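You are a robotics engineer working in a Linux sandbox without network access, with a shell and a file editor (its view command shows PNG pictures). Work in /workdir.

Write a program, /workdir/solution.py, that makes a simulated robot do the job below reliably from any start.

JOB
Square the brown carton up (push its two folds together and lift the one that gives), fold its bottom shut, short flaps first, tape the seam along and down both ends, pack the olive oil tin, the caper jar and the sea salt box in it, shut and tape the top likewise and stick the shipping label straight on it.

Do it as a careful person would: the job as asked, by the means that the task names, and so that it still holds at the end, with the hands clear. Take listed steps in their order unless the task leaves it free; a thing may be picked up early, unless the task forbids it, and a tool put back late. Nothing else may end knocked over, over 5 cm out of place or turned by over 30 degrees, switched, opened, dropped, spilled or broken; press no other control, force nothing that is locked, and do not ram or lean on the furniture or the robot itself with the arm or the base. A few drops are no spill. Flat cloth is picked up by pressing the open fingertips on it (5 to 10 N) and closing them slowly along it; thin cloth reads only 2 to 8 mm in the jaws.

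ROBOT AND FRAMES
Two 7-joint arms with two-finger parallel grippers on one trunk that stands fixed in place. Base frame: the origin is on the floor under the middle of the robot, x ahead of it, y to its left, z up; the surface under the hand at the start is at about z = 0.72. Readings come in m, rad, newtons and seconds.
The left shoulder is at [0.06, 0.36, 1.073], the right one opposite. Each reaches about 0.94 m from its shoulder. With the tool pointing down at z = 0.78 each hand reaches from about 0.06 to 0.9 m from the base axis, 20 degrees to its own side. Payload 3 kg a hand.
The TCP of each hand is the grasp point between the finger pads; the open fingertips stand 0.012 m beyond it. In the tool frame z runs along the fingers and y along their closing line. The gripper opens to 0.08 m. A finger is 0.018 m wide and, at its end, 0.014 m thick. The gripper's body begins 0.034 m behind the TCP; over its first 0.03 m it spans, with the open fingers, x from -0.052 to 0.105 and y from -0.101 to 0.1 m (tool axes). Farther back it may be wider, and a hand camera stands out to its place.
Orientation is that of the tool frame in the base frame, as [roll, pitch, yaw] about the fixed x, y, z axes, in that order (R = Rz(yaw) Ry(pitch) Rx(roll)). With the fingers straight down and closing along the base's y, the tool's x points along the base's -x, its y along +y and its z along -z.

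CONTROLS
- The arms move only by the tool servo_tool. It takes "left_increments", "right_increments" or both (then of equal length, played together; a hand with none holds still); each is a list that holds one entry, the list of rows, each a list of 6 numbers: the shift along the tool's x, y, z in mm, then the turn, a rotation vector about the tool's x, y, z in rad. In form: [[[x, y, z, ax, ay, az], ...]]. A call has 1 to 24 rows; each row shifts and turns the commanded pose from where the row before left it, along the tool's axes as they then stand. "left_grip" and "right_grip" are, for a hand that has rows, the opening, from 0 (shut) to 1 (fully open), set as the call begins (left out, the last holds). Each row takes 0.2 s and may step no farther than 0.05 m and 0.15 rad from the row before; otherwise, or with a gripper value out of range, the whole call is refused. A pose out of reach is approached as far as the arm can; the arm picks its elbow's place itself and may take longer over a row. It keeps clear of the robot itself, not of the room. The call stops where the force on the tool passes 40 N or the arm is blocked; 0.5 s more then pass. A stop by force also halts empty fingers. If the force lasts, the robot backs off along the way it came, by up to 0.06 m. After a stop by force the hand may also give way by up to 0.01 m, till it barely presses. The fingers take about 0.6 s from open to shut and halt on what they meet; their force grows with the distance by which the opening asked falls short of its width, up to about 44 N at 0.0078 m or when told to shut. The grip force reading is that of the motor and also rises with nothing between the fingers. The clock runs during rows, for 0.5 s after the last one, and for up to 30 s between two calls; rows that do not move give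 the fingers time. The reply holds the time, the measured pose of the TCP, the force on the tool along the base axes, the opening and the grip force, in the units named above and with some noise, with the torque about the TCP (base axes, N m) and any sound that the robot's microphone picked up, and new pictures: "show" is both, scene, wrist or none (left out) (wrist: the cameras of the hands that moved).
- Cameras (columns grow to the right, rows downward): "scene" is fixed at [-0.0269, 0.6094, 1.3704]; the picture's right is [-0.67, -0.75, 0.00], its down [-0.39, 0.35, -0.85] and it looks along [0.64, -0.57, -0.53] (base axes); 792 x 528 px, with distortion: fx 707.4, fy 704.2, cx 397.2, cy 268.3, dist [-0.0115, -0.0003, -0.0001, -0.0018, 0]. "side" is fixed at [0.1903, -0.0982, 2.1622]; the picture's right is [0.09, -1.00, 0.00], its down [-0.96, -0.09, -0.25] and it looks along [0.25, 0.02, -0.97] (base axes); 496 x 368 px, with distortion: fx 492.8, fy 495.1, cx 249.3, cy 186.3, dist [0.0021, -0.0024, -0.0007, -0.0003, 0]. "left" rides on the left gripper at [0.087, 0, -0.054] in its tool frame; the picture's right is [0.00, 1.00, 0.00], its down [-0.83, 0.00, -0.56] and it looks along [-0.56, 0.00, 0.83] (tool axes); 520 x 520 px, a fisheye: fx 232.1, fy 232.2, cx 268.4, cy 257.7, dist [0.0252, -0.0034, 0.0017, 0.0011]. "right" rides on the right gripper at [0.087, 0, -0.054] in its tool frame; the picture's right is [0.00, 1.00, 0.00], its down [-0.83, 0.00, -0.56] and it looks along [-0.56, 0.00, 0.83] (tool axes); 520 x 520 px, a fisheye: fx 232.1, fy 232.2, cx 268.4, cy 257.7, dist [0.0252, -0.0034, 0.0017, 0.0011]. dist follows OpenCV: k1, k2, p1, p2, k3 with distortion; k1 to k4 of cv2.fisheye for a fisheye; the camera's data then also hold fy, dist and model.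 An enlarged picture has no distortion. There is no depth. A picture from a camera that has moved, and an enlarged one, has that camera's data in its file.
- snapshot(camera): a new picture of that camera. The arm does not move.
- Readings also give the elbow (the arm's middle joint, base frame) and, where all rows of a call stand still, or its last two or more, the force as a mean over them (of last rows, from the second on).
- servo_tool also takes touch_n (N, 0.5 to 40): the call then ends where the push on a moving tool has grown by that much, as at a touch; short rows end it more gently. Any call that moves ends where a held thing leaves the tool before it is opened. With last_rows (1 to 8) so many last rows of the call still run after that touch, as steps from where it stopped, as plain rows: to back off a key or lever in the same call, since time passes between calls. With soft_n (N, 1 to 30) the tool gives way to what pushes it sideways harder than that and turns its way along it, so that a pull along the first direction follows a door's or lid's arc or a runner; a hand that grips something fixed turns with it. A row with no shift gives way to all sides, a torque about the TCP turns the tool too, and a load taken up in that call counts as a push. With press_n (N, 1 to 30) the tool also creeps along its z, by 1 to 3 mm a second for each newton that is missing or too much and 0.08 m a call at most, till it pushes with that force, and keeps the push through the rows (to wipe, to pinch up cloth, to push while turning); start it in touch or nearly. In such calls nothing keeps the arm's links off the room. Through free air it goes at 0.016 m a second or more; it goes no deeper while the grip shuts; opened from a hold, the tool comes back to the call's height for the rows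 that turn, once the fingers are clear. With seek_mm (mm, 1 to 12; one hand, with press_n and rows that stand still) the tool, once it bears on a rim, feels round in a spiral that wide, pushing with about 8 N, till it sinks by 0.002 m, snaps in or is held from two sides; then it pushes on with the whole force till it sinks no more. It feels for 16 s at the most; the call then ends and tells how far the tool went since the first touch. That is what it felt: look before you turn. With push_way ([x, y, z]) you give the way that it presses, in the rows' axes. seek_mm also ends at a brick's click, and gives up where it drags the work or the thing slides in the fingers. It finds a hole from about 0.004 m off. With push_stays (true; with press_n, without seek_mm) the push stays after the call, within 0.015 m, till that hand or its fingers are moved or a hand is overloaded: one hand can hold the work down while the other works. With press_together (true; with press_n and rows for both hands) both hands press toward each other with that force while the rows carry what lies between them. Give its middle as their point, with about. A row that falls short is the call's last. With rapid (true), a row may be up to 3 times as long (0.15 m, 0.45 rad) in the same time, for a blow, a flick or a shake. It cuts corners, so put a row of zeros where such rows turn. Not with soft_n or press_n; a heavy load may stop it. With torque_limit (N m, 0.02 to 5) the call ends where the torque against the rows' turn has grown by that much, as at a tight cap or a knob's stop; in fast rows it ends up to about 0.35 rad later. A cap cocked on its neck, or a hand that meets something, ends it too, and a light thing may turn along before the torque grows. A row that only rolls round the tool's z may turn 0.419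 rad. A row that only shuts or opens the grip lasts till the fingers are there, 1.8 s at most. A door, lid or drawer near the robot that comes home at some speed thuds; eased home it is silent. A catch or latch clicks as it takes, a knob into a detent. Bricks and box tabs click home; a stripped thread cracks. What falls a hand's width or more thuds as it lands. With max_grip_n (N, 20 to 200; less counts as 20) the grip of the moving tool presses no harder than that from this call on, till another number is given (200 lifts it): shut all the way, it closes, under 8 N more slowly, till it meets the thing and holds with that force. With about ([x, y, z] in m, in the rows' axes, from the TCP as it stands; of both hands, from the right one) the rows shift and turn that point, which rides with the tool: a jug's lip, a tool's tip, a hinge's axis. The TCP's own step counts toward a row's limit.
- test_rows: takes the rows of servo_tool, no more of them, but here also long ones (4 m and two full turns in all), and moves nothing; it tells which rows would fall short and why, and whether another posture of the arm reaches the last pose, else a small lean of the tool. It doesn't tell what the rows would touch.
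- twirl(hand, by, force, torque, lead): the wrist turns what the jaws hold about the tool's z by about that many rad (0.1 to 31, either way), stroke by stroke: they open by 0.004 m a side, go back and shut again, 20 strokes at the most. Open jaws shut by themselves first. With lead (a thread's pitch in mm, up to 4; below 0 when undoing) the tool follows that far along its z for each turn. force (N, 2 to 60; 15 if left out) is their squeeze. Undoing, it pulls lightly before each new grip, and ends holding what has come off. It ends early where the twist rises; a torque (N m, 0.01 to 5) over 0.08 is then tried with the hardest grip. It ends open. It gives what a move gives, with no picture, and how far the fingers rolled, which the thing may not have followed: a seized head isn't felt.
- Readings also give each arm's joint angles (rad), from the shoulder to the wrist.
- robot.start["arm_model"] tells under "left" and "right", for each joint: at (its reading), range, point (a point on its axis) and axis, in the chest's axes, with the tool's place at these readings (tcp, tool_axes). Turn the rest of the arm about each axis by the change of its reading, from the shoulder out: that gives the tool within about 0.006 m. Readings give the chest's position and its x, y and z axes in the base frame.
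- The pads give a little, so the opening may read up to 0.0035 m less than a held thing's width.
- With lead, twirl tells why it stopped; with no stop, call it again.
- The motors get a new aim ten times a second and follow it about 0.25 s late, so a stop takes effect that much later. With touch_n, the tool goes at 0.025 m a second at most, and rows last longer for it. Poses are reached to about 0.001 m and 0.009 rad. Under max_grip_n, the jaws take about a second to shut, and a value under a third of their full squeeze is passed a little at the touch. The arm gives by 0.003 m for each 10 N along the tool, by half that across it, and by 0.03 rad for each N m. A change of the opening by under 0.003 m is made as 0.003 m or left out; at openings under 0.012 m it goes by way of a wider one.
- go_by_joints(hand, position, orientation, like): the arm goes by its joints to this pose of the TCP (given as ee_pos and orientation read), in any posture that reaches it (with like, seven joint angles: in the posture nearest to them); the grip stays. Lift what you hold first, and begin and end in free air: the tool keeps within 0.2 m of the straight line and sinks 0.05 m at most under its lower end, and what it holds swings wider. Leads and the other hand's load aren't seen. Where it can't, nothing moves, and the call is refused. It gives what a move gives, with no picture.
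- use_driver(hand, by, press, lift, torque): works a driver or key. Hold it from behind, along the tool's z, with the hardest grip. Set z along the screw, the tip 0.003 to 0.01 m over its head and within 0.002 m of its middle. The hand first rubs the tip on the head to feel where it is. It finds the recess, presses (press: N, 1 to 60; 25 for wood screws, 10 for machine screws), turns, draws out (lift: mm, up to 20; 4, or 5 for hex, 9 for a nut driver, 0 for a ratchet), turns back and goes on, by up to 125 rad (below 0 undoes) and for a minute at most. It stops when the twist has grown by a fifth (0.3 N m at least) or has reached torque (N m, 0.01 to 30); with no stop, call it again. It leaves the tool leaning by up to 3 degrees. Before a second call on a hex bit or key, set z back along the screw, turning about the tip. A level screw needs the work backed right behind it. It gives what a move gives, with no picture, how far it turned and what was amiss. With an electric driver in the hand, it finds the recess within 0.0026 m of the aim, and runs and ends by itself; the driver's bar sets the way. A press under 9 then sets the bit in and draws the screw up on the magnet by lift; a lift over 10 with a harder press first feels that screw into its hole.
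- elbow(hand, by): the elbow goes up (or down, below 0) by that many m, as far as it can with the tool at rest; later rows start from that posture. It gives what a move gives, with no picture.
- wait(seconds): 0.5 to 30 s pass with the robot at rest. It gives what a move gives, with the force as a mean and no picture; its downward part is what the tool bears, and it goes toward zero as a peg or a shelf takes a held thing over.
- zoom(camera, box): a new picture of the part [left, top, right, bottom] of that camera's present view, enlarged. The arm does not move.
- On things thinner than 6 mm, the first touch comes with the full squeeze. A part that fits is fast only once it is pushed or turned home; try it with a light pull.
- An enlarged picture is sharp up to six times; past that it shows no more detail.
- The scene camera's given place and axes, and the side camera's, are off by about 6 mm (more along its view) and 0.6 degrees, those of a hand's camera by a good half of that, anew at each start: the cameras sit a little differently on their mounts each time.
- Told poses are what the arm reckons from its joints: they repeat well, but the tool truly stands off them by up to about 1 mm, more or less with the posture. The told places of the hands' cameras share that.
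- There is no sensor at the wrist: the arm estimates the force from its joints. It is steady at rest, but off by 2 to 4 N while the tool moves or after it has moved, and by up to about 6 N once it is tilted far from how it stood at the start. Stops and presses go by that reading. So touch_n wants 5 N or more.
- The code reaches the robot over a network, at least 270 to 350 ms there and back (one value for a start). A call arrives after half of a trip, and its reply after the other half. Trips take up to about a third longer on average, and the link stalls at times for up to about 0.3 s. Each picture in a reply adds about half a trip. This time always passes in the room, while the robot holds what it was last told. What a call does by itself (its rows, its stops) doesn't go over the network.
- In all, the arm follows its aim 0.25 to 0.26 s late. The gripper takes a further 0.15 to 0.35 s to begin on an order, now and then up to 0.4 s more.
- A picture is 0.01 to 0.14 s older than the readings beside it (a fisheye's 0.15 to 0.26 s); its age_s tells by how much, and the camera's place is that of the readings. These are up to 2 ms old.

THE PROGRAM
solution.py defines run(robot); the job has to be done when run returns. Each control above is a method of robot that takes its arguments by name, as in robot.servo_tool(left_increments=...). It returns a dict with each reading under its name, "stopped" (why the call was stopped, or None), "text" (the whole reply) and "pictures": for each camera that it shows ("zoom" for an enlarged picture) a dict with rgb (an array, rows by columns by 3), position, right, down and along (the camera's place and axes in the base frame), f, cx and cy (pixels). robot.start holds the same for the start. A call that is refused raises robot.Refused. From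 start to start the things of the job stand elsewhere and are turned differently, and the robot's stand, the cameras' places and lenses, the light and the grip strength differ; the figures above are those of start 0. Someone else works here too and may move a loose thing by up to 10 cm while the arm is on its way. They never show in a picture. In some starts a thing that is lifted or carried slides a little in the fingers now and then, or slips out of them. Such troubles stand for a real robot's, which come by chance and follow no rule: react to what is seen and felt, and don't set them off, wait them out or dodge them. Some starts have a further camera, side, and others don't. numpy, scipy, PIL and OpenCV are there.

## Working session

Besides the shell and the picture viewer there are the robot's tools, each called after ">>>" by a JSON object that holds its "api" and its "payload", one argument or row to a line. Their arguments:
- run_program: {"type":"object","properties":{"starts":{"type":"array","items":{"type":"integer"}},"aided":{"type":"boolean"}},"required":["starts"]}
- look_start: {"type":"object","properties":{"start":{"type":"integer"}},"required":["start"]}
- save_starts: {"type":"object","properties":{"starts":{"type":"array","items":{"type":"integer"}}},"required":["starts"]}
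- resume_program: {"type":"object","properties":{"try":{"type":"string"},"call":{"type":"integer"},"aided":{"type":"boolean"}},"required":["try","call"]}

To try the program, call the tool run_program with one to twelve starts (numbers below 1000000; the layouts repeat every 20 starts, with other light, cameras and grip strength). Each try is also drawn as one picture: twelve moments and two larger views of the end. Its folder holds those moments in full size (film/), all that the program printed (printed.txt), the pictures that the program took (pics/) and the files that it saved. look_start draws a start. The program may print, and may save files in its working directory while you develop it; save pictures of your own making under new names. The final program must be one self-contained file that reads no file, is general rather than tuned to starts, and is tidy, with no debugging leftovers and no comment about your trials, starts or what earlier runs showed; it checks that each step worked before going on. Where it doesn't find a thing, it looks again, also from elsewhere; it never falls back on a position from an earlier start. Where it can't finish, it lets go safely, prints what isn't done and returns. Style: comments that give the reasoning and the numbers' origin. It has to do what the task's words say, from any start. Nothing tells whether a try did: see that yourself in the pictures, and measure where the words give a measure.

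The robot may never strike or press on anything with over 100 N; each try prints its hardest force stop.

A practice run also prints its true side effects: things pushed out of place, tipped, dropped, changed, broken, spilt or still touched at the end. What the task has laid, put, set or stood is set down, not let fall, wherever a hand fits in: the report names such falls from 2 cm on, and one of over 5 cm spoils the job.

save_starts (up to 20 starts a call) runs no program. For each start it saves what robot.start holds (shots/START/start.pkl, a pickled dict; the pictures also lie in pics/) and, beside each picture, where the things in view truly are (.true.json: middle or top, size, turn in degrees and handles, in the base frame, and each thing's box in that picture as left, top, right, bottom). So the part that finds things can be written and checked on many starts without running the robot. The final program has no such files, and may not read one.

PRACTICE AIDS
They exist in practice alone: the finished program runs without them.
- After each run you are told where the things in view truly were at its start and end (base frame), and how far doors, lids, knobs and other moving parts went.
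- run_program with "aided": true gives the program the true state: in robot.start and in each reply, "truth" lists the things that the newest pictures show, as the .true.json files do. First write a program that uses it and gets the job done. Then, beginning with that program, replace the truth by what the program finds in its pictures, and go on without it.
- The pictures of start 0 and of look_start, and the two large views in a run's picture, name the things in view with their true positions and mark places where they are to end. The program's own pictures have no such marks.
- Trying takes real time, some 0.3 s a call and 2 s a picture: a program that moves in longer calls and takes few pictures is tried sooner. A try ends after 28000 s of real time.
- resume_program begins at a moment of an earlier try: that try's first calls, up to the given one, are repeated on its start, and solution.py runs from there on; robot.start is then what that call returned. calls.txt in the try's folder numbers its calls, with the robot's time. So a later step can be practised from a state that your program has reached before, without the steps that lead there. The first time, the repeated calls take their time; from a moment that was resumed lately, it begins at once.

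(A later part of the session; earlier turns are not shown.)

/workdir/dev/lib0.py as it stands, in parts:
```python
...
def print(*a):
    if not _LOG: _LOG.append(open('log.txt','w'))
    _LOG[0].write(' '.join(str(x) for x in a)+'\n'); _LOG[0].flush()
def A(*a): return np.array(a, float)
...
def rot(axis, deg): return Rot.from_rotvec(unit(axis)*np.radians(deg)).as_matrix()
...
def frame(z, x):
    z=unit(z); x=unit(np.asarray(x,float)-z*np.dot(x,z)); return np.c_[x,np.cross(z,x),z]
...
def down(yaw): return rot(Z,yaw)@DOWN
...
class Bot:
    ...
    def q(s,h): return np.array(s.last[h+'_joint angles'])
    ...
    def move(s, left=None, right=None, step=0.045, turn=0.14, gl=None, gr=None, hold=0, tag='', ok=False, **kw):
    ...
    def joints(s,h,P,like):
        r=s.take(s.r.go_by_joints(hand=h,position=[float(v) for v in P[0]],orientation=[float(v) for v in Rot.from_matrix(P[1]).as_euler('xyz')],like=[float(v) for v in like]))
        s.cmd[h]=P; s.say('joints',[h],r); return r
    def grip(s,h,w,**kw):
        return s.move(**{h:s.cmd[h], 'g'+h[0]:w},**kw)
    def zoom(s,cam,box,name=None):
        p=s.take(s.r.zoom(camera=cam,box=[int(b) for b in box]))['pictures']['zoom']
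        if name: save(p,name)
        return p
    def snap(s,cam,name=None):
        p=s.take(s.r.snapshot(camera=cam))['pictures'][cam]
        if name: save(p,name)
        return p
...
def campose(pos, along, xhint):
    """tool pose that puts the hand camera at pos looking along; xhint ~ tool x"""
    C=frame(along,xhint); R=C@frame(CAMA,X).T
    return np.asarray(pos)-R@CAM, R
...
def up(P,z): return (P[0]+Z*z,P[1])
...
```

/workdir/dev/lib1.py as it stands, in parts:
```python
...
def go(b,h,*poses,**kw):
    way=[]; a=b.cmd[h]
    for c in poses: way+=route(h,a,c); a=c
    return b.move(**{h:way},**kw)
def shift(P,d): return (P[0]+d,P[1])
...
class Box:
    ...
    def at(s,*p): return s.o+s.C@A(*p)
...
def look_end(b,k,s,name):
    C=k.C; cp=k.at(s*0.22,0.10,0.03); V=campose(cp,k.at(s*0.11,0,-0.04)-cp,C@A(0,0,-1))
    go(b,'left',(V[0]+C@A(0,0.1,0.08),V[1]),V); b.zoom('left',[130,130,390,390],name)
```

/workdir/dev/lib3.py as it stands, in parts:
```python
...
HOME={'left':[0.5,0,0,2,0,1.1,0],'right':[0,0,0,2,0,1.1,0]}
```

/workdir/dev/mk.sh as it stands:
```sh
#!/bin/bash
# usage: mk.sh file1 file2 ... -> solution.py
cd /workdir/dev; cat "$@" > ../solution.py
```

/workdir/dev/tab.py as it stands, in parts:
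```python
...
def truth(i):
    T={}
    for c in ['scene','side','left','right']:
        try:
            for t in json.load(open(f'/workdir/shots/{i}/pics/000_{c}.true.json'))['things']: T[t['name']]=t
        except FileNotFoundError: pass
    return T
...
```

>>> {"api": "resume_program", "payload": {
  "try": "053_start5",
  "call": 175,
  "aided": true
}}

```text
start 5: the program ran to its end; ended at 763 s after 153 calls; force stops 0; side effects: none; picture: runs/055_start5/film.png
truly, at the start (base frame, m): brown carton middle [0.518, -0.125, 0.722], turned -90.0 degrees; olive oil tin middle [0.422, 0.16, 0.74], turned -38.0 degrees; brown carton inside top [0.473, -0.125, 0.793], turned -90.0 degrees; caper jar middle [0.596, 0.136, 0.753], turned -19.0 degrees; sea salt box middle [0.755, 0.088, 0.74], turned -99.0 degrees; shipping label middle [0.743, -0.045, 0.795], turned -90.0 degrees; brown carton back top flap middle [0.604, -0.265, 0.731], turned to 0.0 degrees (shut 90.0, open 0.0); brown carton back wall middle [0.518, -0.265, 0.731], turned to 178.0 degrees (shut 90.0, open 0.0); brown carton front top flap middle [0.604, -0.125, 0.722], turned to 0.0 degrees (shut 90.0, open 0.0); green lid middle [0.513, 0.265, 0.732], turned -90.0 degrees; brown carton right top flap middle [0.6, -0.3, 0.724], turned to -0.0 degrees (shut 90.0, open 0.0); brown carton left top flap middle [0.6, -0.09, 0.728], turned to 0.0 degrees (shut 90.0, open 0.0); blue lid middle [0.598, 0.265, 0.732], turned -90.0 degrees; brown carton right wall middle [0.518, -0.3, 0.724], turned to 2.0 degrees (shut 90.0, open 0.0); brown carton left wall middle [0.518, -0.09, 0.728], turned to 2.0 degrees (shut 90.0, open 0.0); black lid middle [0.428, 0.265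, 0.732], turned -90.0 degrees
truly, at the end (base frame, m): brown carton middle [0.526, -0.256, 0.772], turned -140.0 degrees; olive oil tin middle [0.496, -0.185, 0.746], turned -142.0 degrees; caper jar middle [0.423, -0.251, 0.76], turned -60.0 degrees; sea salt box middle [0.482, -0.195, 0.786], turned -141.0 degrees; shipping label middle [0.743, -0.045, 0.795], turned -90.0 degrees; red tape gun middle [0.551, -0.477, 0.749], turned 10.0 degrees; brown carton right top flap middle [0.425, -0.248, 0.819], turned to 90.0 degrees (shut 90.0, open 0.0); brown carton front top flap middle [0.503, -0.229, 0.823], turned to 90.3 degrees (shut 90.0, open 0.0); brown carton right wall middle [0.398, -0.271, 0.772], turned to 89.3 degrees (shut 90.0, open 0.0); brown carton back top flap middle [0.455, -0.175, 0.823], turned to 90.3 degrees (shut 90.0, open 0.0); brown carton left top flap middle [0.534, -0.156, 0.819], turned to 90.0 degrees (shut 90.0, open 0.0); brown carton right bottom flap middle [0.425, -0.248, 0.725], turned to 89.7 degrees (shut 90.0, open 0.0); brown carton front bottom flap middle [0.503, -0.229, 0.722], turned to 90.0 degrees (shut 90.0, open 0.0); black lid middle [0.428, 0.265, 0.732], turned -90.0 degrees; green lid middle [0.513, 0.265, 0.732], turned -90.0 degrees
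truly, parts that move: brown carton back top flap turns from 90 (shut) to 0 (open) degrees: 0 at the start, -79.2 to 90.3 on the way, 90.3 at the end; brown carton back wall turns from 90 (shut) to 0 (open) degrees: 178 at the start, 90.7 to 178 on the way, 90.7 at the end; brown carton front top flap turns from 90 (shut) to 0 (open) degrees: 0 at the start, -76.7 to 90.3 on the way, 90.3 at the end; brown carton right top flap turns from 90 (shut) to 0 (open) degrees: -0 at the start, -3.3 to 106.1 on the way, 90 at the end; brown carton left top flap turns from 90 (shut) to 0 (open) degrees: 0 at the start, -2 to 95.7 on the way, 90 at the end; brown carton right wall turns from 90 (shut) to 0 (open) degrees: 2 at the start, 2 to 89.3 on the way, 89.3 at the end; brown carton left wall turns from 90 (shut) to 0 (open) degrees: 2 at the start, 2 to 89.3 on the way, 89.3 at the end; brown carton back bottom flap turns from 90 (shut) to 0 (open) degrees: 90.2 at the start, 90 to 90.2 on the way, 90 at the end
```

```bash
cd /workdir; dev/L 200 | sed 's/kbf=9[0-9.]* //;s/fbf=9[0-9.]* //;s/lbf=89[0-9.]* //;s/rbf=89[0-9.]* //;s/tilt90//' | sed -n '/short l/,$p'
```

```text
#71 short l p(409,-226,883) e(-2,-0,2) a0.3 F(-1.9,-1.9,3.7) o0.0
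   [] C(526,-251,772) yaw-141.0  ktf=-2.5 kw=92.8 ltf=-1.0 lw=87.2 rtf=40.0 rw=87.2 
#74 short l p(422,-216,823) e(-1,-0,2) a0.4 F(-0.2,-2.8,3.7) o0.0
   [] C(526,-251,772) yaw-141.0  ktf=-2.6 kw=92.8 ltf=-1.0 lw=87.2 rtf=106.1 rw=87.2 
   [rest] C(526,-251,772) yaw-141.0  ktf=-2.6 kw=92.8 ltf=-1.0 lw=87.2 rtf=60.4 rw=87.2 
#81 short l p(521,-137,883) e(0,-0,2) a0.4 F(3.0,-1.8,5.2) o0.0
   [] C(526,-251,772) yaw-141.0  ktf=-2.6 kw=92.8 ltf=40.0 lw=87.2 rtf=58.1 rw=87.2 
#83 short l p(508,-147,831) e(-1,-1,1) a0.4 F(0.3,-2.4,3.6) o0.0
   [] C(526,-251,772) yaw-141.0  ktf=-2.6 kw=92.8 ltf=95.7 lw=87.2 rtf=58.1 rw=87.2 
   [rest] C(526,-251,772) yaw-141.0  ktf=-2.6 kw=92.8 ltf=50.4 lw=87.2 rtf=58.1 rw=87.2 
   [loc] C(526,-251,772) yaw-141.0  ktf=-2.6 kw=92.8 ltf=50.4 lw=87.2 rtf=58.1 rw=87.2 
[ 0.478 -0.197  0.823] 39.0
#92 hold l p(456,-176,831) e(-3,-2,1) a0.5 F(-3.4,-3.6,3.5) o79.7
   [] C(524,-253,772) yaw-140.0  ktf=-2.6 kw=92.8 ltf=92.9 lw=87.2 rtf=92.6 rw=87.2 
#96 B38 r p(502,-226,889) e(1,-0,1) a0.3 F(0.3,-2.6,1.8) o60.2
   [] C(524,-253,772) yaw-140.0  ktf=-2.6 kw=92.8 ftf=38.9 ltf=92.9 lw=87.2 rtf=92.5 rw=87.2 
#101 A38 l p(455,-168,889) e(-0,1,1) a0.4 F(0.4,-0.2,3.9) o60.2
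   [] C(522,-255,772) yaw-140.0  ktf=37.4 kw=90.7 ftf=39.1 ltf=86.3 lw=89.3 rtf=86.1 rw=89.3 
#103 shut l p(464,-181,838) e(-2,0,1) a0.2 F(1.6,-1.7,7.2) o59.8
#103 shut r p(492,-212,838) e(1,0,1) a0.2 F(-0.9,0.5,8.0) o60.2
#104 slid r p(534,-193,838) e(1,0,1) a0.3 F(-0.2,-1.3,8.9) o60.2
   [one] C(522,-255,772) yaw-140.0  ktf=28.0 kw=90.7 ftf=90.0 ltf=89.7 lw=89.3 rtf=89.7 rw=89.3 
#109 holdboth l p(434,-221,839) e(-5,-0,6) a0.2 F(-10.4,-0.3,17.6) o79.7
   [loc] C(526,-256,772) yaw-140.0  ktf=90.3 kw=90.7 ftf=90.3 ltf=90.0 lw=89.3 rtf=90.0 rw=89.3 
[ 0.479 -0.202  0.823] 40.0
#117 gun r p(510,-501,752) e(1,-0,1) a0.0 F(0.1,-0.3,1.3) o22.1
#120 work r p(640,-200,1114) e(1,0,0) a0.6 F(-0.4,-1.7,-1.7) o22.1
#121 work r p(669,-45,1001) e(0,1,0) a0.5 F(0.1,-1.3,-3.3) o22.1
#123 on r p(650,-62,951) e(2,1,0) a1.5 F(5.1,2.6,-2.6) o22.4
    123 ['heard: rip']
    124 ['heard: rip, rip, rip']
#125 top r p(568,-130,1012) e(0,0,0) a1.0 F(2.1,0.6,6.4) o22.1
    125 ['heard: rip']
   [] C(526,-256,772) yaw-140.0  ktf=90.3 kw=90.7 ftf=90.3 ltf=90.0 lw=89.3 rtf=90.0 rw=89.3 
#131 side l p(438,-154,840) e(-1,1,6) a0.3 F(-1.1,-0.1,16.2) o79.7
    132 ['heard: rip, rip, rip']
#133 edge r p(356,-309,1012) e(1,-0,1) a0.7 F(1.5,-0.6,4.9) o22.1
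    133 ['heard: rip, rip']
#135 round r p(290,-365,959) e(2,-0,-1) a0.2 F(0.6,-0.5,-2.5) o22.1
#136 in r p(296,-359,956) e(0,-1,-1) a1.4 F(-3.0,-5.4,-2.0) o22.1
    136 ['heard: rip']
#137 leg r p(298,-358,915) e(0,-1,-1) a1.2 F(-1.8,-4.1,-2.0) o22.1
    137 ['heard: rip, rip, snap, rip']
[-0.892  0.414  0.44   2.442  0.389  1.806 -0.59 ]
#138 cut44 r p(312,-347,929) e(1,-1,-1) a0.7 F(-3.4,-2.2,-2.1) o22.1
#139 cut40 r p(320,-340,936) e(1,-2,-1) a1.1 F(-2.4,-3.3,-0.3) o22.1
    139 ['heard: snap']
#140 off r p(303,-354,936) e(1,-0,-1) a0.3 F(0.4,1.1,-3.0) o22.1
   [off] C(526,-256,772) yaw-140.0  ktf=90.3 kw=90.7 ftf=90.3 ltf=90.0 lw=89.3 rtf=90.0 rw=89.3 
#145 joints l p(450,150,1150) e(-0,-0,-0) a0.3 F(1.3,-0.9,-0.7) o79.7
#148 gun down r p(511,-501,753) e(2,-1,2) a0.7 F(-1.4,-1.3,0.1) o22.1
   [end] C(526,-256,772) yaw-140.0  ktf=90.3 ftf=90.3 ltf=90.0 rtf=90.0 rw=89.3 
```

```bash
cd /workdir; dev/M 3 520 w_right t_left x_scene x_left x_right o_scene; grep -n "" runs/055_start5/calls.txt | tail -2
```

```text
327:327 762.4 s snapshot
328:328 762.9 s snapshot
```

View /tmp/a.jpg

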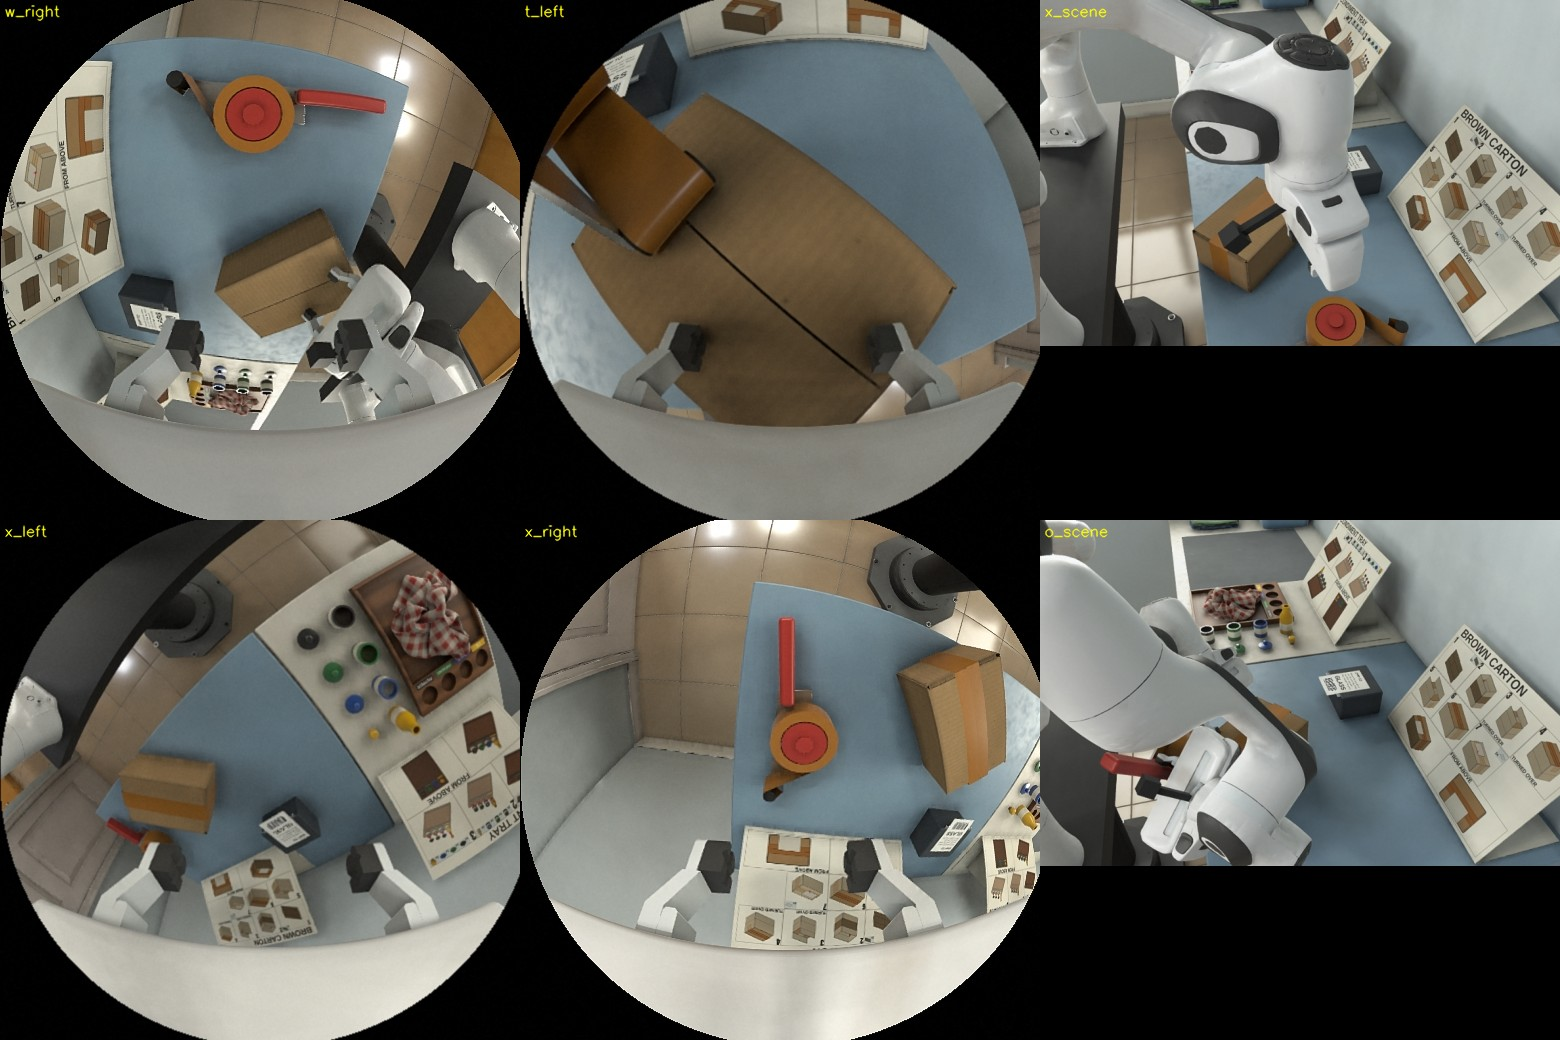

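```bash
cd /workdir/dev
cat > e41.py <<'EOF'
def view(b,h,cp,at,xh,name,box=(130,130,390,390)):
    V=campose(cp,np.array(at)-cp,xh); go(b,h,up(V,0.08),V); b.zoom(h,box,name)
def main(b):
    k=Box((0.479,-0.202),40,0.823)
    view(b,'right',A(0.66,-0.33,1.0),(0.85,-0.33,0.8),A(-1,0,0),'leaf')
    go(b,'right',(A(0.55,-0.5,1.1),down(0)))
    view(b,'left',A(0.60,-0.045,0.93),(0.72,-0.045,0.79),A(-1,0,0),'f1')
    view(b,'left',A(0.66,0.12,0.86),(0.71,-0.045,0.785),A(0,0,1),'f2')
    go(b,'left',(A(0.5,0.1,1.0),down(-60)))
    look_end(b,k,-1,'a0'); b.move(left=shift(b.cmd['left'],k.C@A(0.05,0.12,0.1))); look_end(b,k,1,'a1')
EOF
./mk.sh lib0.py lib1.py lib2.py lib3.py lib4.py e41.py
```

```text
(no output)
```

>>> {"api": "resume_program", "payload": {
  "try": "055_start5",
  "call": 328,
  "aided": true
}}

```text
start 5: the program ran to its end; ended at 785 s after 8 calls; force stops 0; side effects: none; picture: runs/056_start5/film.png
truly, at the start (base frame, m): brown carton middle [0.518, -0.125, 0.722], turned -90.0 degrees; olive oil tin middle [0.422, 0.16, 0.74], turned -38.0 degrees; brown carton inside top [0.473, -0.125, 0.793], turned -90.0 degrees; caper jar middle [0.596, 0.136, 0.753], turned -19.0 degrees; sea salt box middle [0.755, 0.088, 0.74], turned -99.0 degrees; shipping label middle [0.743, -0.045, 0.795], turned -90.0 degrees; brown carton back top flap middle [0.604, -0.265, 0.731], turned to 0.0 degrees (shut 90.0, open 0.0); brown carton back wall middle [0.518, -0.265, 0.731], turned to 178.0 degrees (shut 90.0, open 0.0); brown carton front top flap middle [0.604, -0.125, 0.722], turned to 0.0 degrees (shut 90.0, open 0.0); green lid middle [0.513, 0.265, 0.732], turned -90.0 degrees; brown carton right top flap middle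 [0.6, -0.3, 0.724], turned to -0.0 degrees (shut 90.0, open 0.0); brown carton left top flap middle [0.6, -0.09, 0.728], turned to 0.0 degrees (shut 90.0, open 0.0); blue lid middle [0.598, 0.265, 0.732], turned -90.0 degrees; brown carton right wall middle [0.518, -0.3, 0.724], turned to 2.0 degrees (shut 90.0, open 0.0); brown carton left wall middle [0.518, -0.09, 0.728], turned to 2.0 degrees (shut 90.0, open 0.0); black lid middle [0.428, 0.265, 0.732], turned -90.0 degrees
truly, at the end (base frame, m): brown carton middle [0.526, -0.256, 0.772], turned -140.0 degrees; olive oil tin middle [0.496, -0.185, 0.746], turned -142.0 degrees; brown carton inside top [0.48, -0.201, 0.728], turned -140.0 degrees; caper jar middle [0.423, -0.251, 0.76], turned -60.0 degrees; sea salt box middle [0.482, -0.195, 0.786], turned -141.0 degrees; shipping label middle [0.743, -0.045, 0.795], turned -90.0 degrees; label feeder middle [0.769, -0.045, 0.757], turned -90.0 degrees; brown carton left wall middle [0.56, -0.133, 0.772], turned to 89.3 degrees (shut 90.0, open 0.0); brown carton left top flap middle [0.534, -0.156, 0.819], turned to 90.0 degrees (shut 90.0, open 0.0); yellow stopper middle [0.683, 0.265, 0.733], turned -90.0 degrees; brown carton left bottom flap middle [0.534, -0.156, 0.725], turned to 89.7 degrees (shut 90.0, open 0.0); blue lid middle [0.598, 0.265, 0.732], turned -90.0 degrees; brown carton back top flap middle [0.455, -0.175, 0.823], turned to 90.3 degrees (shut 90.0, open 0.0); brown carton front top flap middle [0.503, -0.229, 0.823], turned to 90.3 degrees (shut 90.0, open 0.0); green lid middle [0.513, 0.265, 0.732], turned -90.0 degrees; brown carton back wall middle [0.432, -0.148, 0.772], turned to 90.7 degrees (shut 90.0, open 0.0)
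truly, parts that move: brown carton back top flap turns from 90 (shut) to 0 (open) degrees: 0 at the start, -79.2 to 90.3 on the way, 90.3 at the end; brown carton back wall turns from 90 (shut) to 0 (open) degrees: 178 at the start, 90.7 to 178 on the way, 90.7 at the end; brown carton front top flap turns from 90 (shut) to 0 (open) degrees: 0 at the start, -76.7 to 90.3 on the way, 90.3 at the end; brown carton right top flap turns from 90 (shut) to 0 (open) degrees: -0 at the start, -3.3 to 106.1 on the way, 90 at the end; brown carton left top flap turns from 90 (shut) to 0 (open) degrees: 0 at the start, -2 to 95.7 on the way, 90 at the end; brown carton right wall turns from 90 (shut) to 0 (open) degrees: 2 at the start, 2 to 89.3 on the way, 89.3 at the end; brown carton left wall turns from 90 (shut) to 0 (open) degrees: 2 at the start, 2 to 89.3 on the way, 89.3 at the end; brown carton back bottom flap turns from 90 (shut) to 0 (open) degrees: 90.2 at the start, 90 to 90.2 on the way, 90 at the end
```

```bash
cd /workdir; dev/L 200; dev/M 3 520 leaf f1 f2 a0 a1
```

```text
/workdir/runs/056_start5
    7 ['left hand out of reach, approached as far as the arm can: row 13 (row 13: joint 2, 7 at its end (1 is at the shoulder); short by 0.002 m and 0.052 rad)']
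#7  l p(683,32,872) e(0,0,0) a0.0 F(3.7,-0.3,0.7) o79.7
    7 ['left hand out of reach, approached as far as the arm can: row 13 (row 13: joint 2, 7 at its end (1 is at the shoulder); short by 0.002 m and 0.052 rad)']
   [abort] C(526,-256,772) yaw-140.0 tilt90 ktf=90.3 kw=90.7 ftf=90.3 lbf=89.7 ltf=90.0 lw=89.3 
{'left': array([-0.784,  1.724,  1.288,  1.962, -0.339,  0.026, -3.665])}
ABORT
```

View /tmp/a.jpg

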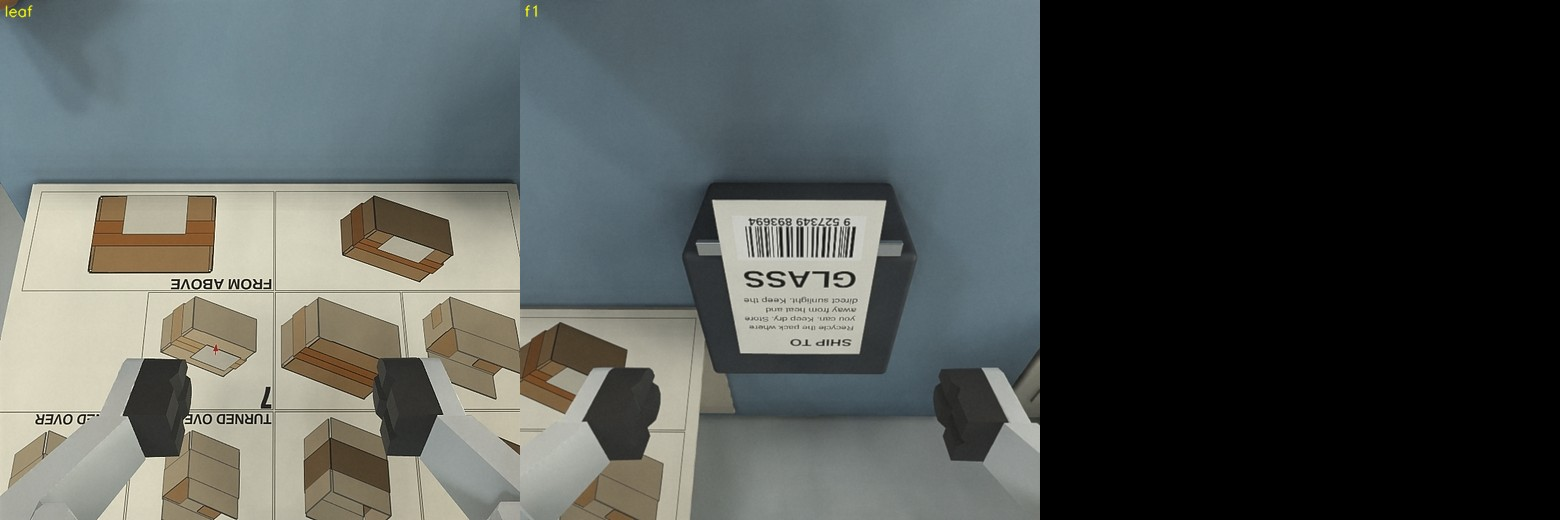

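```bash
cd /workdir/dev; cat > e42.py <<'EOF'
def view(b,h,cp,at,xh,name,box=(130,130,390,390)):
    V=campose(cp,np.array(at)-cp,xh); go(b,h,up(V,0.08),V); b.zoom(h,box,name)
def lab(b,tag,name=None):
    b.truth={}; b.snap('left',name and name+'l'); b.zoom('scene',ZB,name and name+'s'); b.snap('scene'); t=b.truth.get('shipping label'); print('   ',tag,t and {k:v for k,v in t.items() if k not in('name','box')})
ZB=(330,170,600,350)
def main(b):
    global ZB
    k=Box((0.479,-0.202),40,0.823)
    go(b,'right',(A(0.55,-0.5,1.1),down(0)))
    look_end(b,k,-1,'a0'); b.move(left=shift(b.cmd['left'],k.C@A(0.05,0.12,0.1))); look_end(b,k,1,'a1')
    go(b,'left',(A(0.5,0.1,1.1),down(-80))); b.joints('left',(A(0.5,0.1,1.1),down(-80)),HOME['left'])
    tip=A(0.686+0.017,-0.045,0.795)
    def H(tip,yaw,pitch):
        R=rot(Z,yaw)@rot(Y,pitch)@frame(X,Y); return tip-R[:,2]*0.012,R
    go(b,'left',H(tip+A(-0.04,0,0.15),0,35),H(tip+A(-0.04,0,0.03),0,35),gl=0.03); b.move(left=H(tip+A(-0.04,0,0),0,35),step=0.01)
    b.move(left=H(tip,0,35),step=0.005,hold=1,tag='at'); print(b.q('left')); lab(b,'at','b')
    b.grip('left',0,hold=3,tag='pinch'); lab(b,'pinched','c')
    for i,(dx,dz) in enumerate(((0.01,0.004),(0.03,0.012),(0.06,0.025),(0.09,0.05),(0.11,0.12))):
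        b.move(left=H(tip+A(-dx,0,dz),0,35),step=0.004,hold=2,tag='pull'); lab(b,'pull',f'd{i}')
EOF
./mk.sh lib0.py lib1.py lib2.py lib3.py lib4.py e42.py
```

```text
(no output)
```

>>> {"api": "resume_program", "payload": {
  "try": "055_start5",
  "call": 328,
  "aided": true
}}

```text
start 5: the program ran to its end; ended at 768 s after 3 calls; force stops 0; side effects: none; picture: runs/057_start5/film.png
truly, at the start (base frame, m): brown carton middle [0.518, -0.125, 0.722], turned -90.0 degrees; olive oil tin middle [0.422, 0.16, 0.74], turned -38.0 degrees; brown carton inside top [0.473, -0.125, 0.793], turned -90.0 degrees; caper jar middle [0.596, 0.136, 0.753], turned -19.0 degrees; sea salt box middle [0.755, 0.088, 0.74], turned -99.0 degrees; shipping label middle [0.743, -0.045, 0.795], turned -90.0 degrees; brown carton back top flap middle [0.604, -0.265, 0.731], turned to 0.0 degrees (shut 90.0, open 0.0); brown carton back wall middle [0.518, -0.265, 0.731], turned to 178.0 degrees (shut 90.0, open 0.0); brown carton front top flap middle [0.604, -0.125, 0.722], turned to 0.0 degrees (shut 90.0, open 0.0); green lid middle [0.513, 0.265, 0.732], turned -90.0 degrees; brown carton right top flap middle [0.6, -0.3, 0.724], turned to -0.0 degrees (shut 90.0, open 0.0); brown carton left top flap middle [0.6, -0.09, 0.728], turned to 0.0 degrees (shut 90.0, open 0.0); blue lid middle [0.598, 0.265, 0.732], turned -90.0 degrees; brown carton right wall middle [0.518, -0.3, 0.724], turned to 2.0 degrees (shut 90.0, open 0.0); brown carton left wall middle [0.518, -0.09, 0.728], turned to 2.0 degrees (shut 90.0, open 0.0); black lid middle [0.428, 0.265, 0.732], turned -90.0 degrees
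truly, at the end (base frame, m): brown carton middle [0.526, -0.256, 0.772], turned -140.0 degrees; shipping label middle [0.743, -0.045, 0.795], turned -90.0 degrees; brown carton right top flap middle [0.425, -0.248, 0.819], turned to 90.0 degrees (shut 90.0, open 0.0); brown carton right wall middle [0.398, -0.271, 0.772], turned to 89.3 degrees (shut 90.0, open 0.0); brown carton back top flap middle [0.455, -0.175, 0.823], turned to 90.3 degrees (shut 90.0, open 0.0); brown carton back wall middle [0.432, -0.148, 0.772], turned to 90.7 degrees (shut 90.0, open 0.0); brown carton front top flap middle [0.503, -0.229, 0.823], turned to 90.3 degrees (shut 90.0, open 0.0); brown carton left top flap middle [0.534, -0.156, 0.819], turned to 90.0 degrees (shut 90.0, open 0.0); brown carton left wall middle [0.56, -0.133, 0.772], turned to 89.3 degrees (shut 90.0, open 0.0); red tape gun middle [0.551, -0.476, 0.749], turned 10.0 degrees
truly, parts that move: brown carton back top flap turns from 90 (shut) to 0 (open) degrees: 0 at the start, 0 to 90.3 on the way, 90.3 at the end; brown carton back wall turns from 90 (shut) to 0 (open) degrees: 178 at the start, 90.7 to 178 on the way, 90.7 at the end; brown carton front top flap turns from 90 (shut) to 0 (open) degrees: 0 at the start, 0 to 90.3 on the way, 90.3 at the end; brown carton right top flap turns from 90 (shut) to 0 (open) degrees: -0 at the start, -0 to 90 on the way, 90 at the end; brown carton left top flap turns from 90 (shut) to 0 (open) degrees: 0 at the start, 0 to 90 on the way, 90 at the end; brown carton right wall turns from 90 (shut) to 0 (open) degrees: 2 at the start, 2 to 89.3 on the way, 89.3 at the end; brown carton left wall turns from 90 (shut) to 0 (open) degrees: 2 at the start, 2 to 89.3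 on the way, 89.3 at the end
```

```bash
cd /workdir; dev/L 200; dev/M 4 390 a0 a1 bl cl d0l d1l d2l d3l d4l d1s d3s d4s
```

```text
/workdir/runs/057_start5
#2  l p(303,-217,910) e(0,0,0) a0.0 F(0.5,-3.7,0.4) o79.7
    2 ['left hand out of reach, approached as far as the arm can: row 11 (row 11: the arm would meet the other arm; short by 0.008 m and 0.0 rad)']
   [abort] C(526,-256,772) yaw-140.0 tilt90 ktf=90.3 kw=90.7 ftf=90.3 ltf=90.0 lw=89.3 rtf=90.0 rw=89.3 
{'left': array([ 0.742,  0.466,  0.56 ,  1.991, -1.079,  0.862,  1.981])}
ABORT
Traceback (most recent call last):
  File "/workdir/dev/M", line 17, in <module>
    cv2.imwrite('/tmp/a.jpg',np.vstack(rows),[1,90])
                             ~~~~~~~~~^^^^^^
    return _nx.concatenate(arrs, 0, dtype=dtype, casting=casting)
           ~~~~~~~~~~~~~~~^^^^^^^^^^^^^^^^^^^^^^^^^^^^^^^^^^^^^^^
ValueError: need at least one array to concatenate
```

View /tmp/a.jpg

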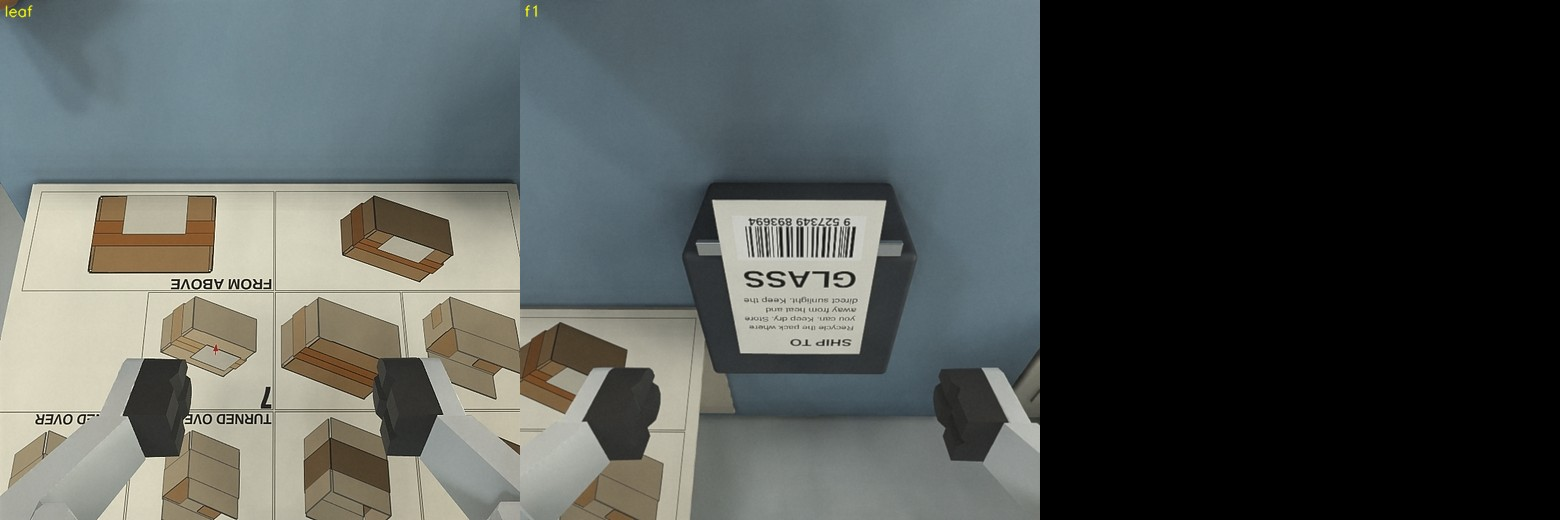

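```bash
cd /workdir/dev; python3 - <<'EOF'
s=open('e42.py').read()
s=s.replace("""    go(b,'right',(A(0.55,-0.5,1.1),down(0)))
    look_end(b,k,-1,'a0'); b.move(left=shift(b.cmd['left'],k.C@A(0.05,0.12,0.1))); look_end(b,k,1,'a1')
""","""    go(b,'right',(A(0.4,-0.75,1.1),down(0)))
    go(b,'left',(k.at(-0.14,0.02,0.09),down(30))); b.zoom('left',(160,120,380,340),'a0')
    go(b,'left',(k.at(0.14,0.02,0.09),down(-140))); b.zoom('left',(160,120,380,340),'a1')
""")
open('e42.py','w').write(s)
EOF
./mk.sh lib0.py lib1.py lib2.py lib3.py lib4.py e42.py
```

```text
(no output)
```

>>> {"api": "resume_program", "payload": {
  "try": "055_start5",
  "call": 328,
  "aided": true
}}

```text
start 5: the program ran to its end; ended at 820 s after 37 calls; force stops 0; side effects: order label is still touched; picture: runs/058_start5/film.png
truly, at the start (base frame, m): brown carton middle [0.518, -0.125, 0.722], turned -90.0 degrees; olive oil tin middle [0.422, 0.16, 0.74], turned -38.0 degrees; brown carton inside top [0.473, -0.125, 0.793], turned -90.0 degrees; caper jar middle [0.596, 0.136, 0.753], turned -19.0 degrees; sea salt box middle [0.755, 0.088, 0.74], turned -99.0 degrees; shipping label middle [0.743, -0.045, 0.795], turned -90.0 degrees; brown carton back top flap middle [0.604, -0.265, 0.731], turned to 0.0 degrees (shut 90.0, open 0.0); brown carton back wall middle [0.518, -0.265, 0.731], turned to 178.0 degrees (shut 90.0, open 0.0); brown carton front top flap middle [0.604, -0.125, 0.722], turned to 0.0 degrees (shut 90.0, open 0.0); green lid middle [0.513, 0.265, 0.732], turned -90.0 degrees; brown carton right top flap middle [0.6, -0.3, 0.724], turned to -0.0 degrees (shut 90.0, open 0.0); brown carton left top flap middle [0.6, -0.09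, 0.728], turned to 0.0 degrees (shut 90.0, open 0.0); blue lid middle [0.598, 0.265, 0.732], turned -90.0 degrees; brown carton right wall middle [0.518, -0.3, 0.724], turned to 2.0 degrees (shut 90.0, open 0.0); brown carton left wall middle [0.518, -0.09, 0.728], turned to 2.0 degrees (shut 90.0, open 0.0); black lid middle [0.428, 0.265, 0.732], turned -90.0 degrees
truly, at the end (base frame, m): brown carton middle [0.526, -0.256, 0.772], turned -140.0 degrees; shipping label middle [0.62, -0.045, 0.885], turned -90.0 degrees; brown carton left top flap middle [0.534, -0.156, 0.819], turned to 90.0 degrees (shut 90.0, open 0.0); brown carton left wall middle [0.56, -0.133, 0.772], turned to 89.3 degrees (shut 90.0, open 0.0); brown carton back top flap middle [0.455, -0.175, 0.823], turned to 90.3 degrees (shut 90.0, open 0.0); brown carton front top flap middle [0.503, -0.229, 0.823], turned to 90.3 degrees (shut 90.0, open 0.0); brown carton back wall middle [0.432, -0.148, 0.772], turned to 90.7 degrees (shut 90.0, open 0.0); label feeder middle [0.769, -0.045, 0.757], turned -90.0 degrees; brown carton right top flap middle [0.425, -0.248, 0.819], turned to 90.0 degrees (shut 90.0, open 0.0); brown carton right wall middle [0.398, -0.271, 0.772], turned to 89.3 degrees (shut 90.0, open 0.0); blue lid middle [0.598, 0.265, 0.732], turned -90.0 degrees; green lid middle [0.513, 0.265, 0.732], turned -90.0 degrees; yellow stopper middle [0.683, 0.265, 0.733], turned -90.0 degrees; oil cruet middle [0.683, 0.34, 0.767], turned -90.0 degrees
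truly, parts that move: brown carton back top flap turns from 90 (shut) to 0 (open) degrees: 0 at the start, 0 to 90.3 on the way, 90.3 at the end; brown carton back wall turns from 90 (shut) to 0 (open) degrees: 178 at the start, 90.7 to 178 on the way, 90.7 at the end; brown carton front top flap turns from 90 (shut) to 0 (open) degrees: 0 at the start, 0 to 90.3 on the way, 90.3 at the end; brown carton right top flap turns from 90 (shut) to 0 (open) degrees: -0 at the start, -0 to 90 on the way, 90 at the end; brown carton left top flap turns from 90 (shut) to 0 (open) degrees: 0 at the start, 0 to 90 on the way, 90 at the end; brown carton right wall turns from 90 (shut) to 0 (open) degrees: 2 at the start, 2 to 89.3 on the way, 89.3 at the end; brown carton left wall turns from 90 (shut) to 0 (open) degrees: 2 at the start, 2 to 89.3 on the way, 89.3 at the end
```

```bash
cd /workdir; dev/L 200; dev/M 4 390 a0 a1 bl cl d0l d1l d2l d3l d4l d1s d3s d4s
```

```text
/workdir/runs/058_start5
#7 joints l p(499,100,1100) e(-1,-0,0) a0.3 F(-0.3,-2.4,0.5) o79.7
#10 at l p(693,-45,802) e(-1,0,0) a0.3 F(0.2,-3.3,-0.6) o29.8
[ 1.356  1.255 -1.012  1.681 -0.731 -0.133  0.347]
    at {'centre': [0.743, -0.045, 0.795], 'size': [0.076, 0.114, 0.0], 'yaw': -90.0, 'tilt': 0, 'foot_top_z': [0.794, 0.796]}
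#14 pinch l p(696,-45,812) e(3,-0,10) a1.4 F(4.7,-2.2,17.7) o0.6
    pinched {'centre': [0.745, -0.045, 0.805], 'size': [0.076, 0.114, 0.0], 'yaw': -90.0, 'tilt': 0, 'foot_top_z': [0.795, 0.815]}
#18 pull l p(686,-45,813) e(3,0,7) a1.2 F(7.1,-4.9,13.3) o0.6
    pull {'centre': [0.731, -0.045, 0.816], 'size': [0.076, 0.114, 0.0], 'yaw': -90.0, 'tilt': 36, 'foot_top_z': [0.795, 0.838]}
#22 pull l p(663,-45,814) e(-0,-0,0) a0.1 F(2.1,-2.1,-0.7) o0.3
    pull {'centre': [0.714, -0.045, 0.805], 'size': [0.076, 0.114, 0.0], 'yaw': -90.0, 'tilt': 2, 'foot_top_z': [0.794, 0.817]}
#26 pull l p(633,-45,828) e(-0,0,1) a0.1 F(2.1,-2.2,-0.4) o0.3
    pull {'centre': [0.683, -0.045, 0.812], 'size': [0.076, 0.114, 0.0], 'yaw': -90.0, 'tilt': 17, 'foot_top_z': [0.795, 0.83]}
#30 pull l p(602,-44,852) e(-1,1,0) a0.1 F(1.4,-3.8,-0.3) o0.3
    pull {'centre': [0.641, -0.044, 0.815], 'size': [0.076, 0.114, 0.0], 'yaw': -90.0, 'tilt': 47, 'foot_top_z': [0.775, 0.855]}
#34 pull l p(582,-45,922) e(-1,0,1) a0.1 F(1.5,-3.3,-1.3) o0.3
    pull {'centre': [0.62, -0.045, 0.885], 'size': [0.076, 0.114, 0.0], 'yaw': -90.0, 'tilt': 47, 'foot_top_z': [0.846, 0.925]}
```

View /tmp/a.jpg

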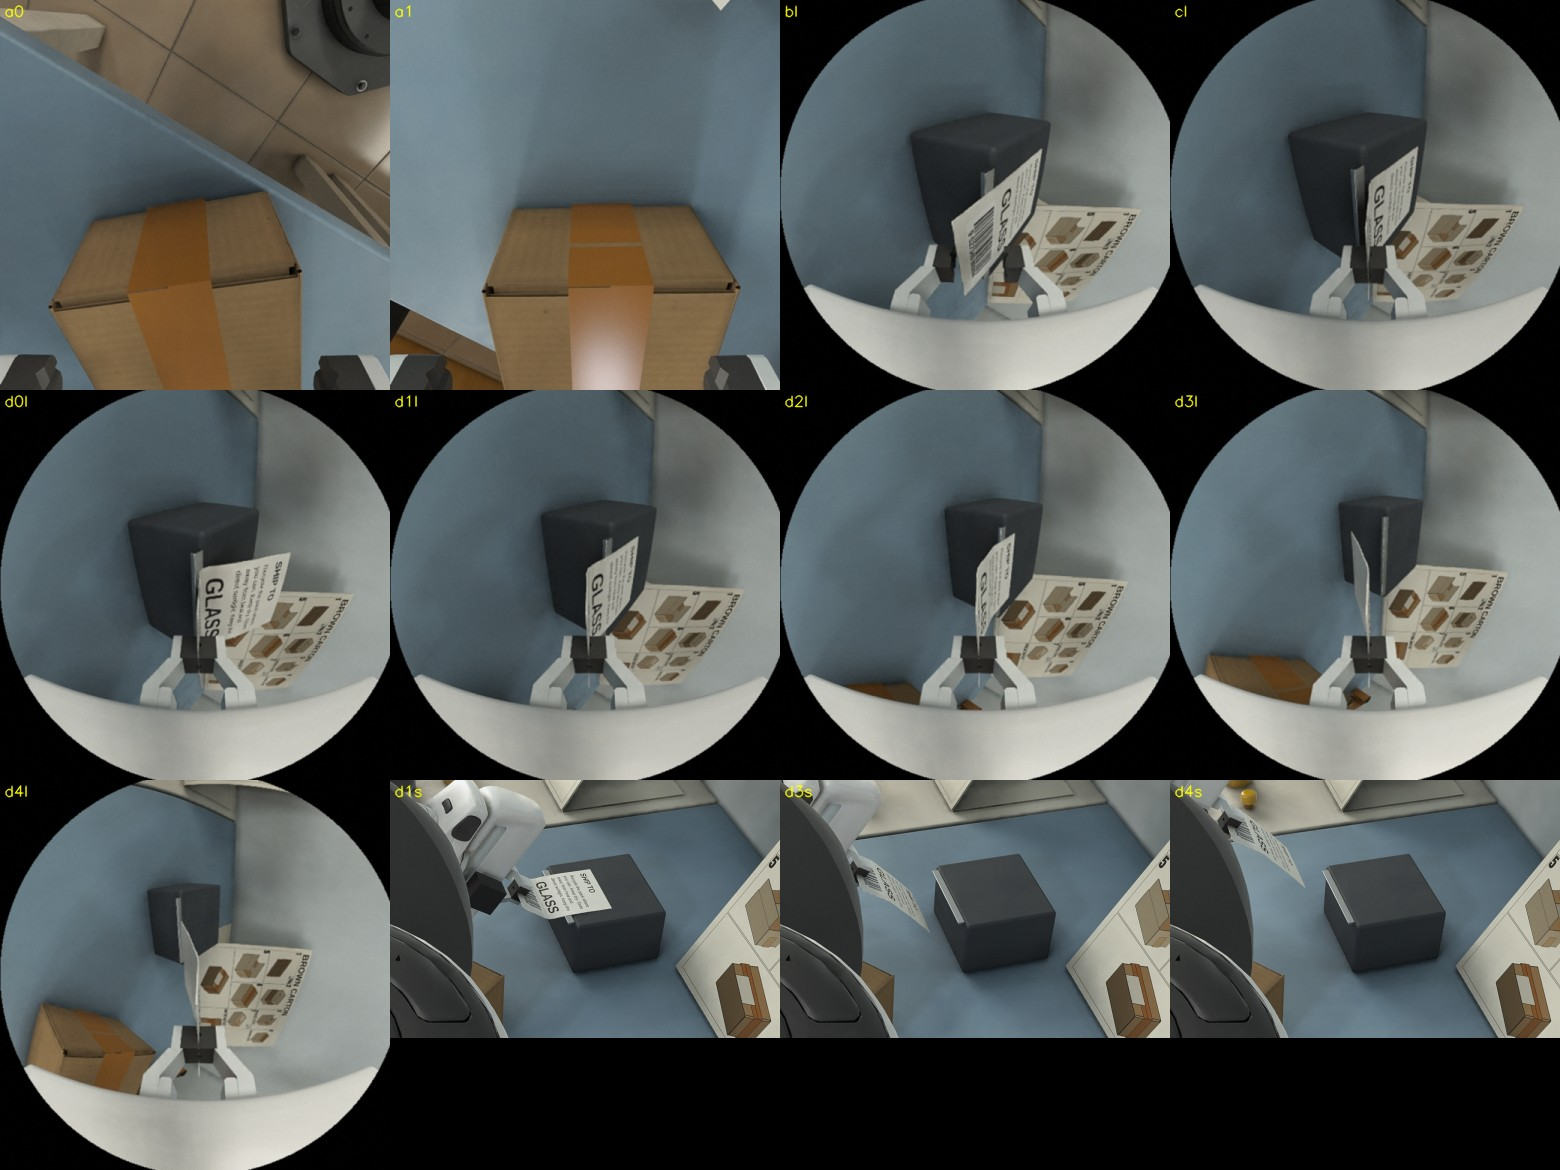

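```bash
cd /workdir/dev
cat > e43.py <<'EOF'
def lab(b,tag,name=None):
    b.truth={}; b.snap('left',name and name+'l'); b.snap('scene'); b.snap('right',name and name+'r'); t=b.truth.get('shipping label'); print('   ',tag,t and {k:v for k,v in t.items() if k not in('name','box','size')})
def main(b):
    k=Box((0.479,-0.202),40,0.825)
    go(b,'right',(A(0.62,-0.32,0.98),down(130)))
    go(b,'left',(A(0.5,0.1,1.1),down(-80))); b.joints('left',(A(0.5,0.1,1.1),down(-80)),HOME['left'])
    tip=A(0.686+0.020,-0.045,0.795+0.012)
    def H(tip,yaw,pitch):
        R=rot(Z,yaw)@rot(Y,pitch)@frame(X,Y); return tip-R[:,2]*0.012,R
    go(b,'left',H(tip+A(-0.04,0,0.15),0,35),H(tip+A(-0.04,0,0.03),0,35),gl=0.04); b.move(left=H(tip+A(-0.04,0,-0.006),0,35),step=0.01)
    b.move(left=[H(tip+A(-0.004,0,-0.006),0,35),H(tip,0,35)],step=0.005,hold=1,tag='at'); lab(b,'at','b')
    b.grip('left',0,hold=3,tag='pinch'); lab(b,'pinched')
    b.move(left=[H(tip+A(-dx,0,dz),0,35) for dx,dz in ((0.01,0.004),(0.03,0.015),(0.06,0.04),(0.08,0.13))],step=0.005,hold=2,tag='pull'); lab(b,'pull')
    L=lambda x,z,p:H(k.at(0.057+x/1000,0.0355,z/1000),k.yaw,p)
    go(b,'left',L(-67,110,35),step=0.02,turn=0.07,hold=3); lab(b,'over','c')
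    for i,w in enumerate(([L(-67,69,35)],[L(-78,54,35),L(-86,38,40)],[L(-89,25,48),L(-88,17,55)])):
        b.move(left=w,step=0.004,turn=0.04,hold=2,tag='lay'); lab(b,'lay',f'd{i}')
    b.grip('left',0.012,hold=3,tag='open'); lab(b,'open','e')
    b.move(left=L(-118,20,55),step=0.003,hold=2,tag='back'); lab(b,'back','f')
    b.move(left=[L(-135,35,55),L(-135,100,70)],step=0.01); lab(b,'away','g')
    go(b,'right',(A(0.55,-0.5,1.1),down(0)))
    P=lambda x,z:(k.at(x,0.0355,z+0.012),down(k.yaw-180))
    go(b,'left',P(0.038,0.08),gl=0.03)
    for x in (0.038,0,-0.03):
        b.move(left=P(x,0.03),step=0.02); b.move(left=P(x,-0.003),step=0.004,hold=2,tag='press'); b.move(left=P(x,0.04),step=0.01); lab(b,'pressed')
    b.move(left=P(-0.05,0.12)); lab(b,'end','h')
EOF
./mk.sh lib0.py lib1.py lib2.py lib3.py lib4.py e43.py
```

```text
(no output)
```

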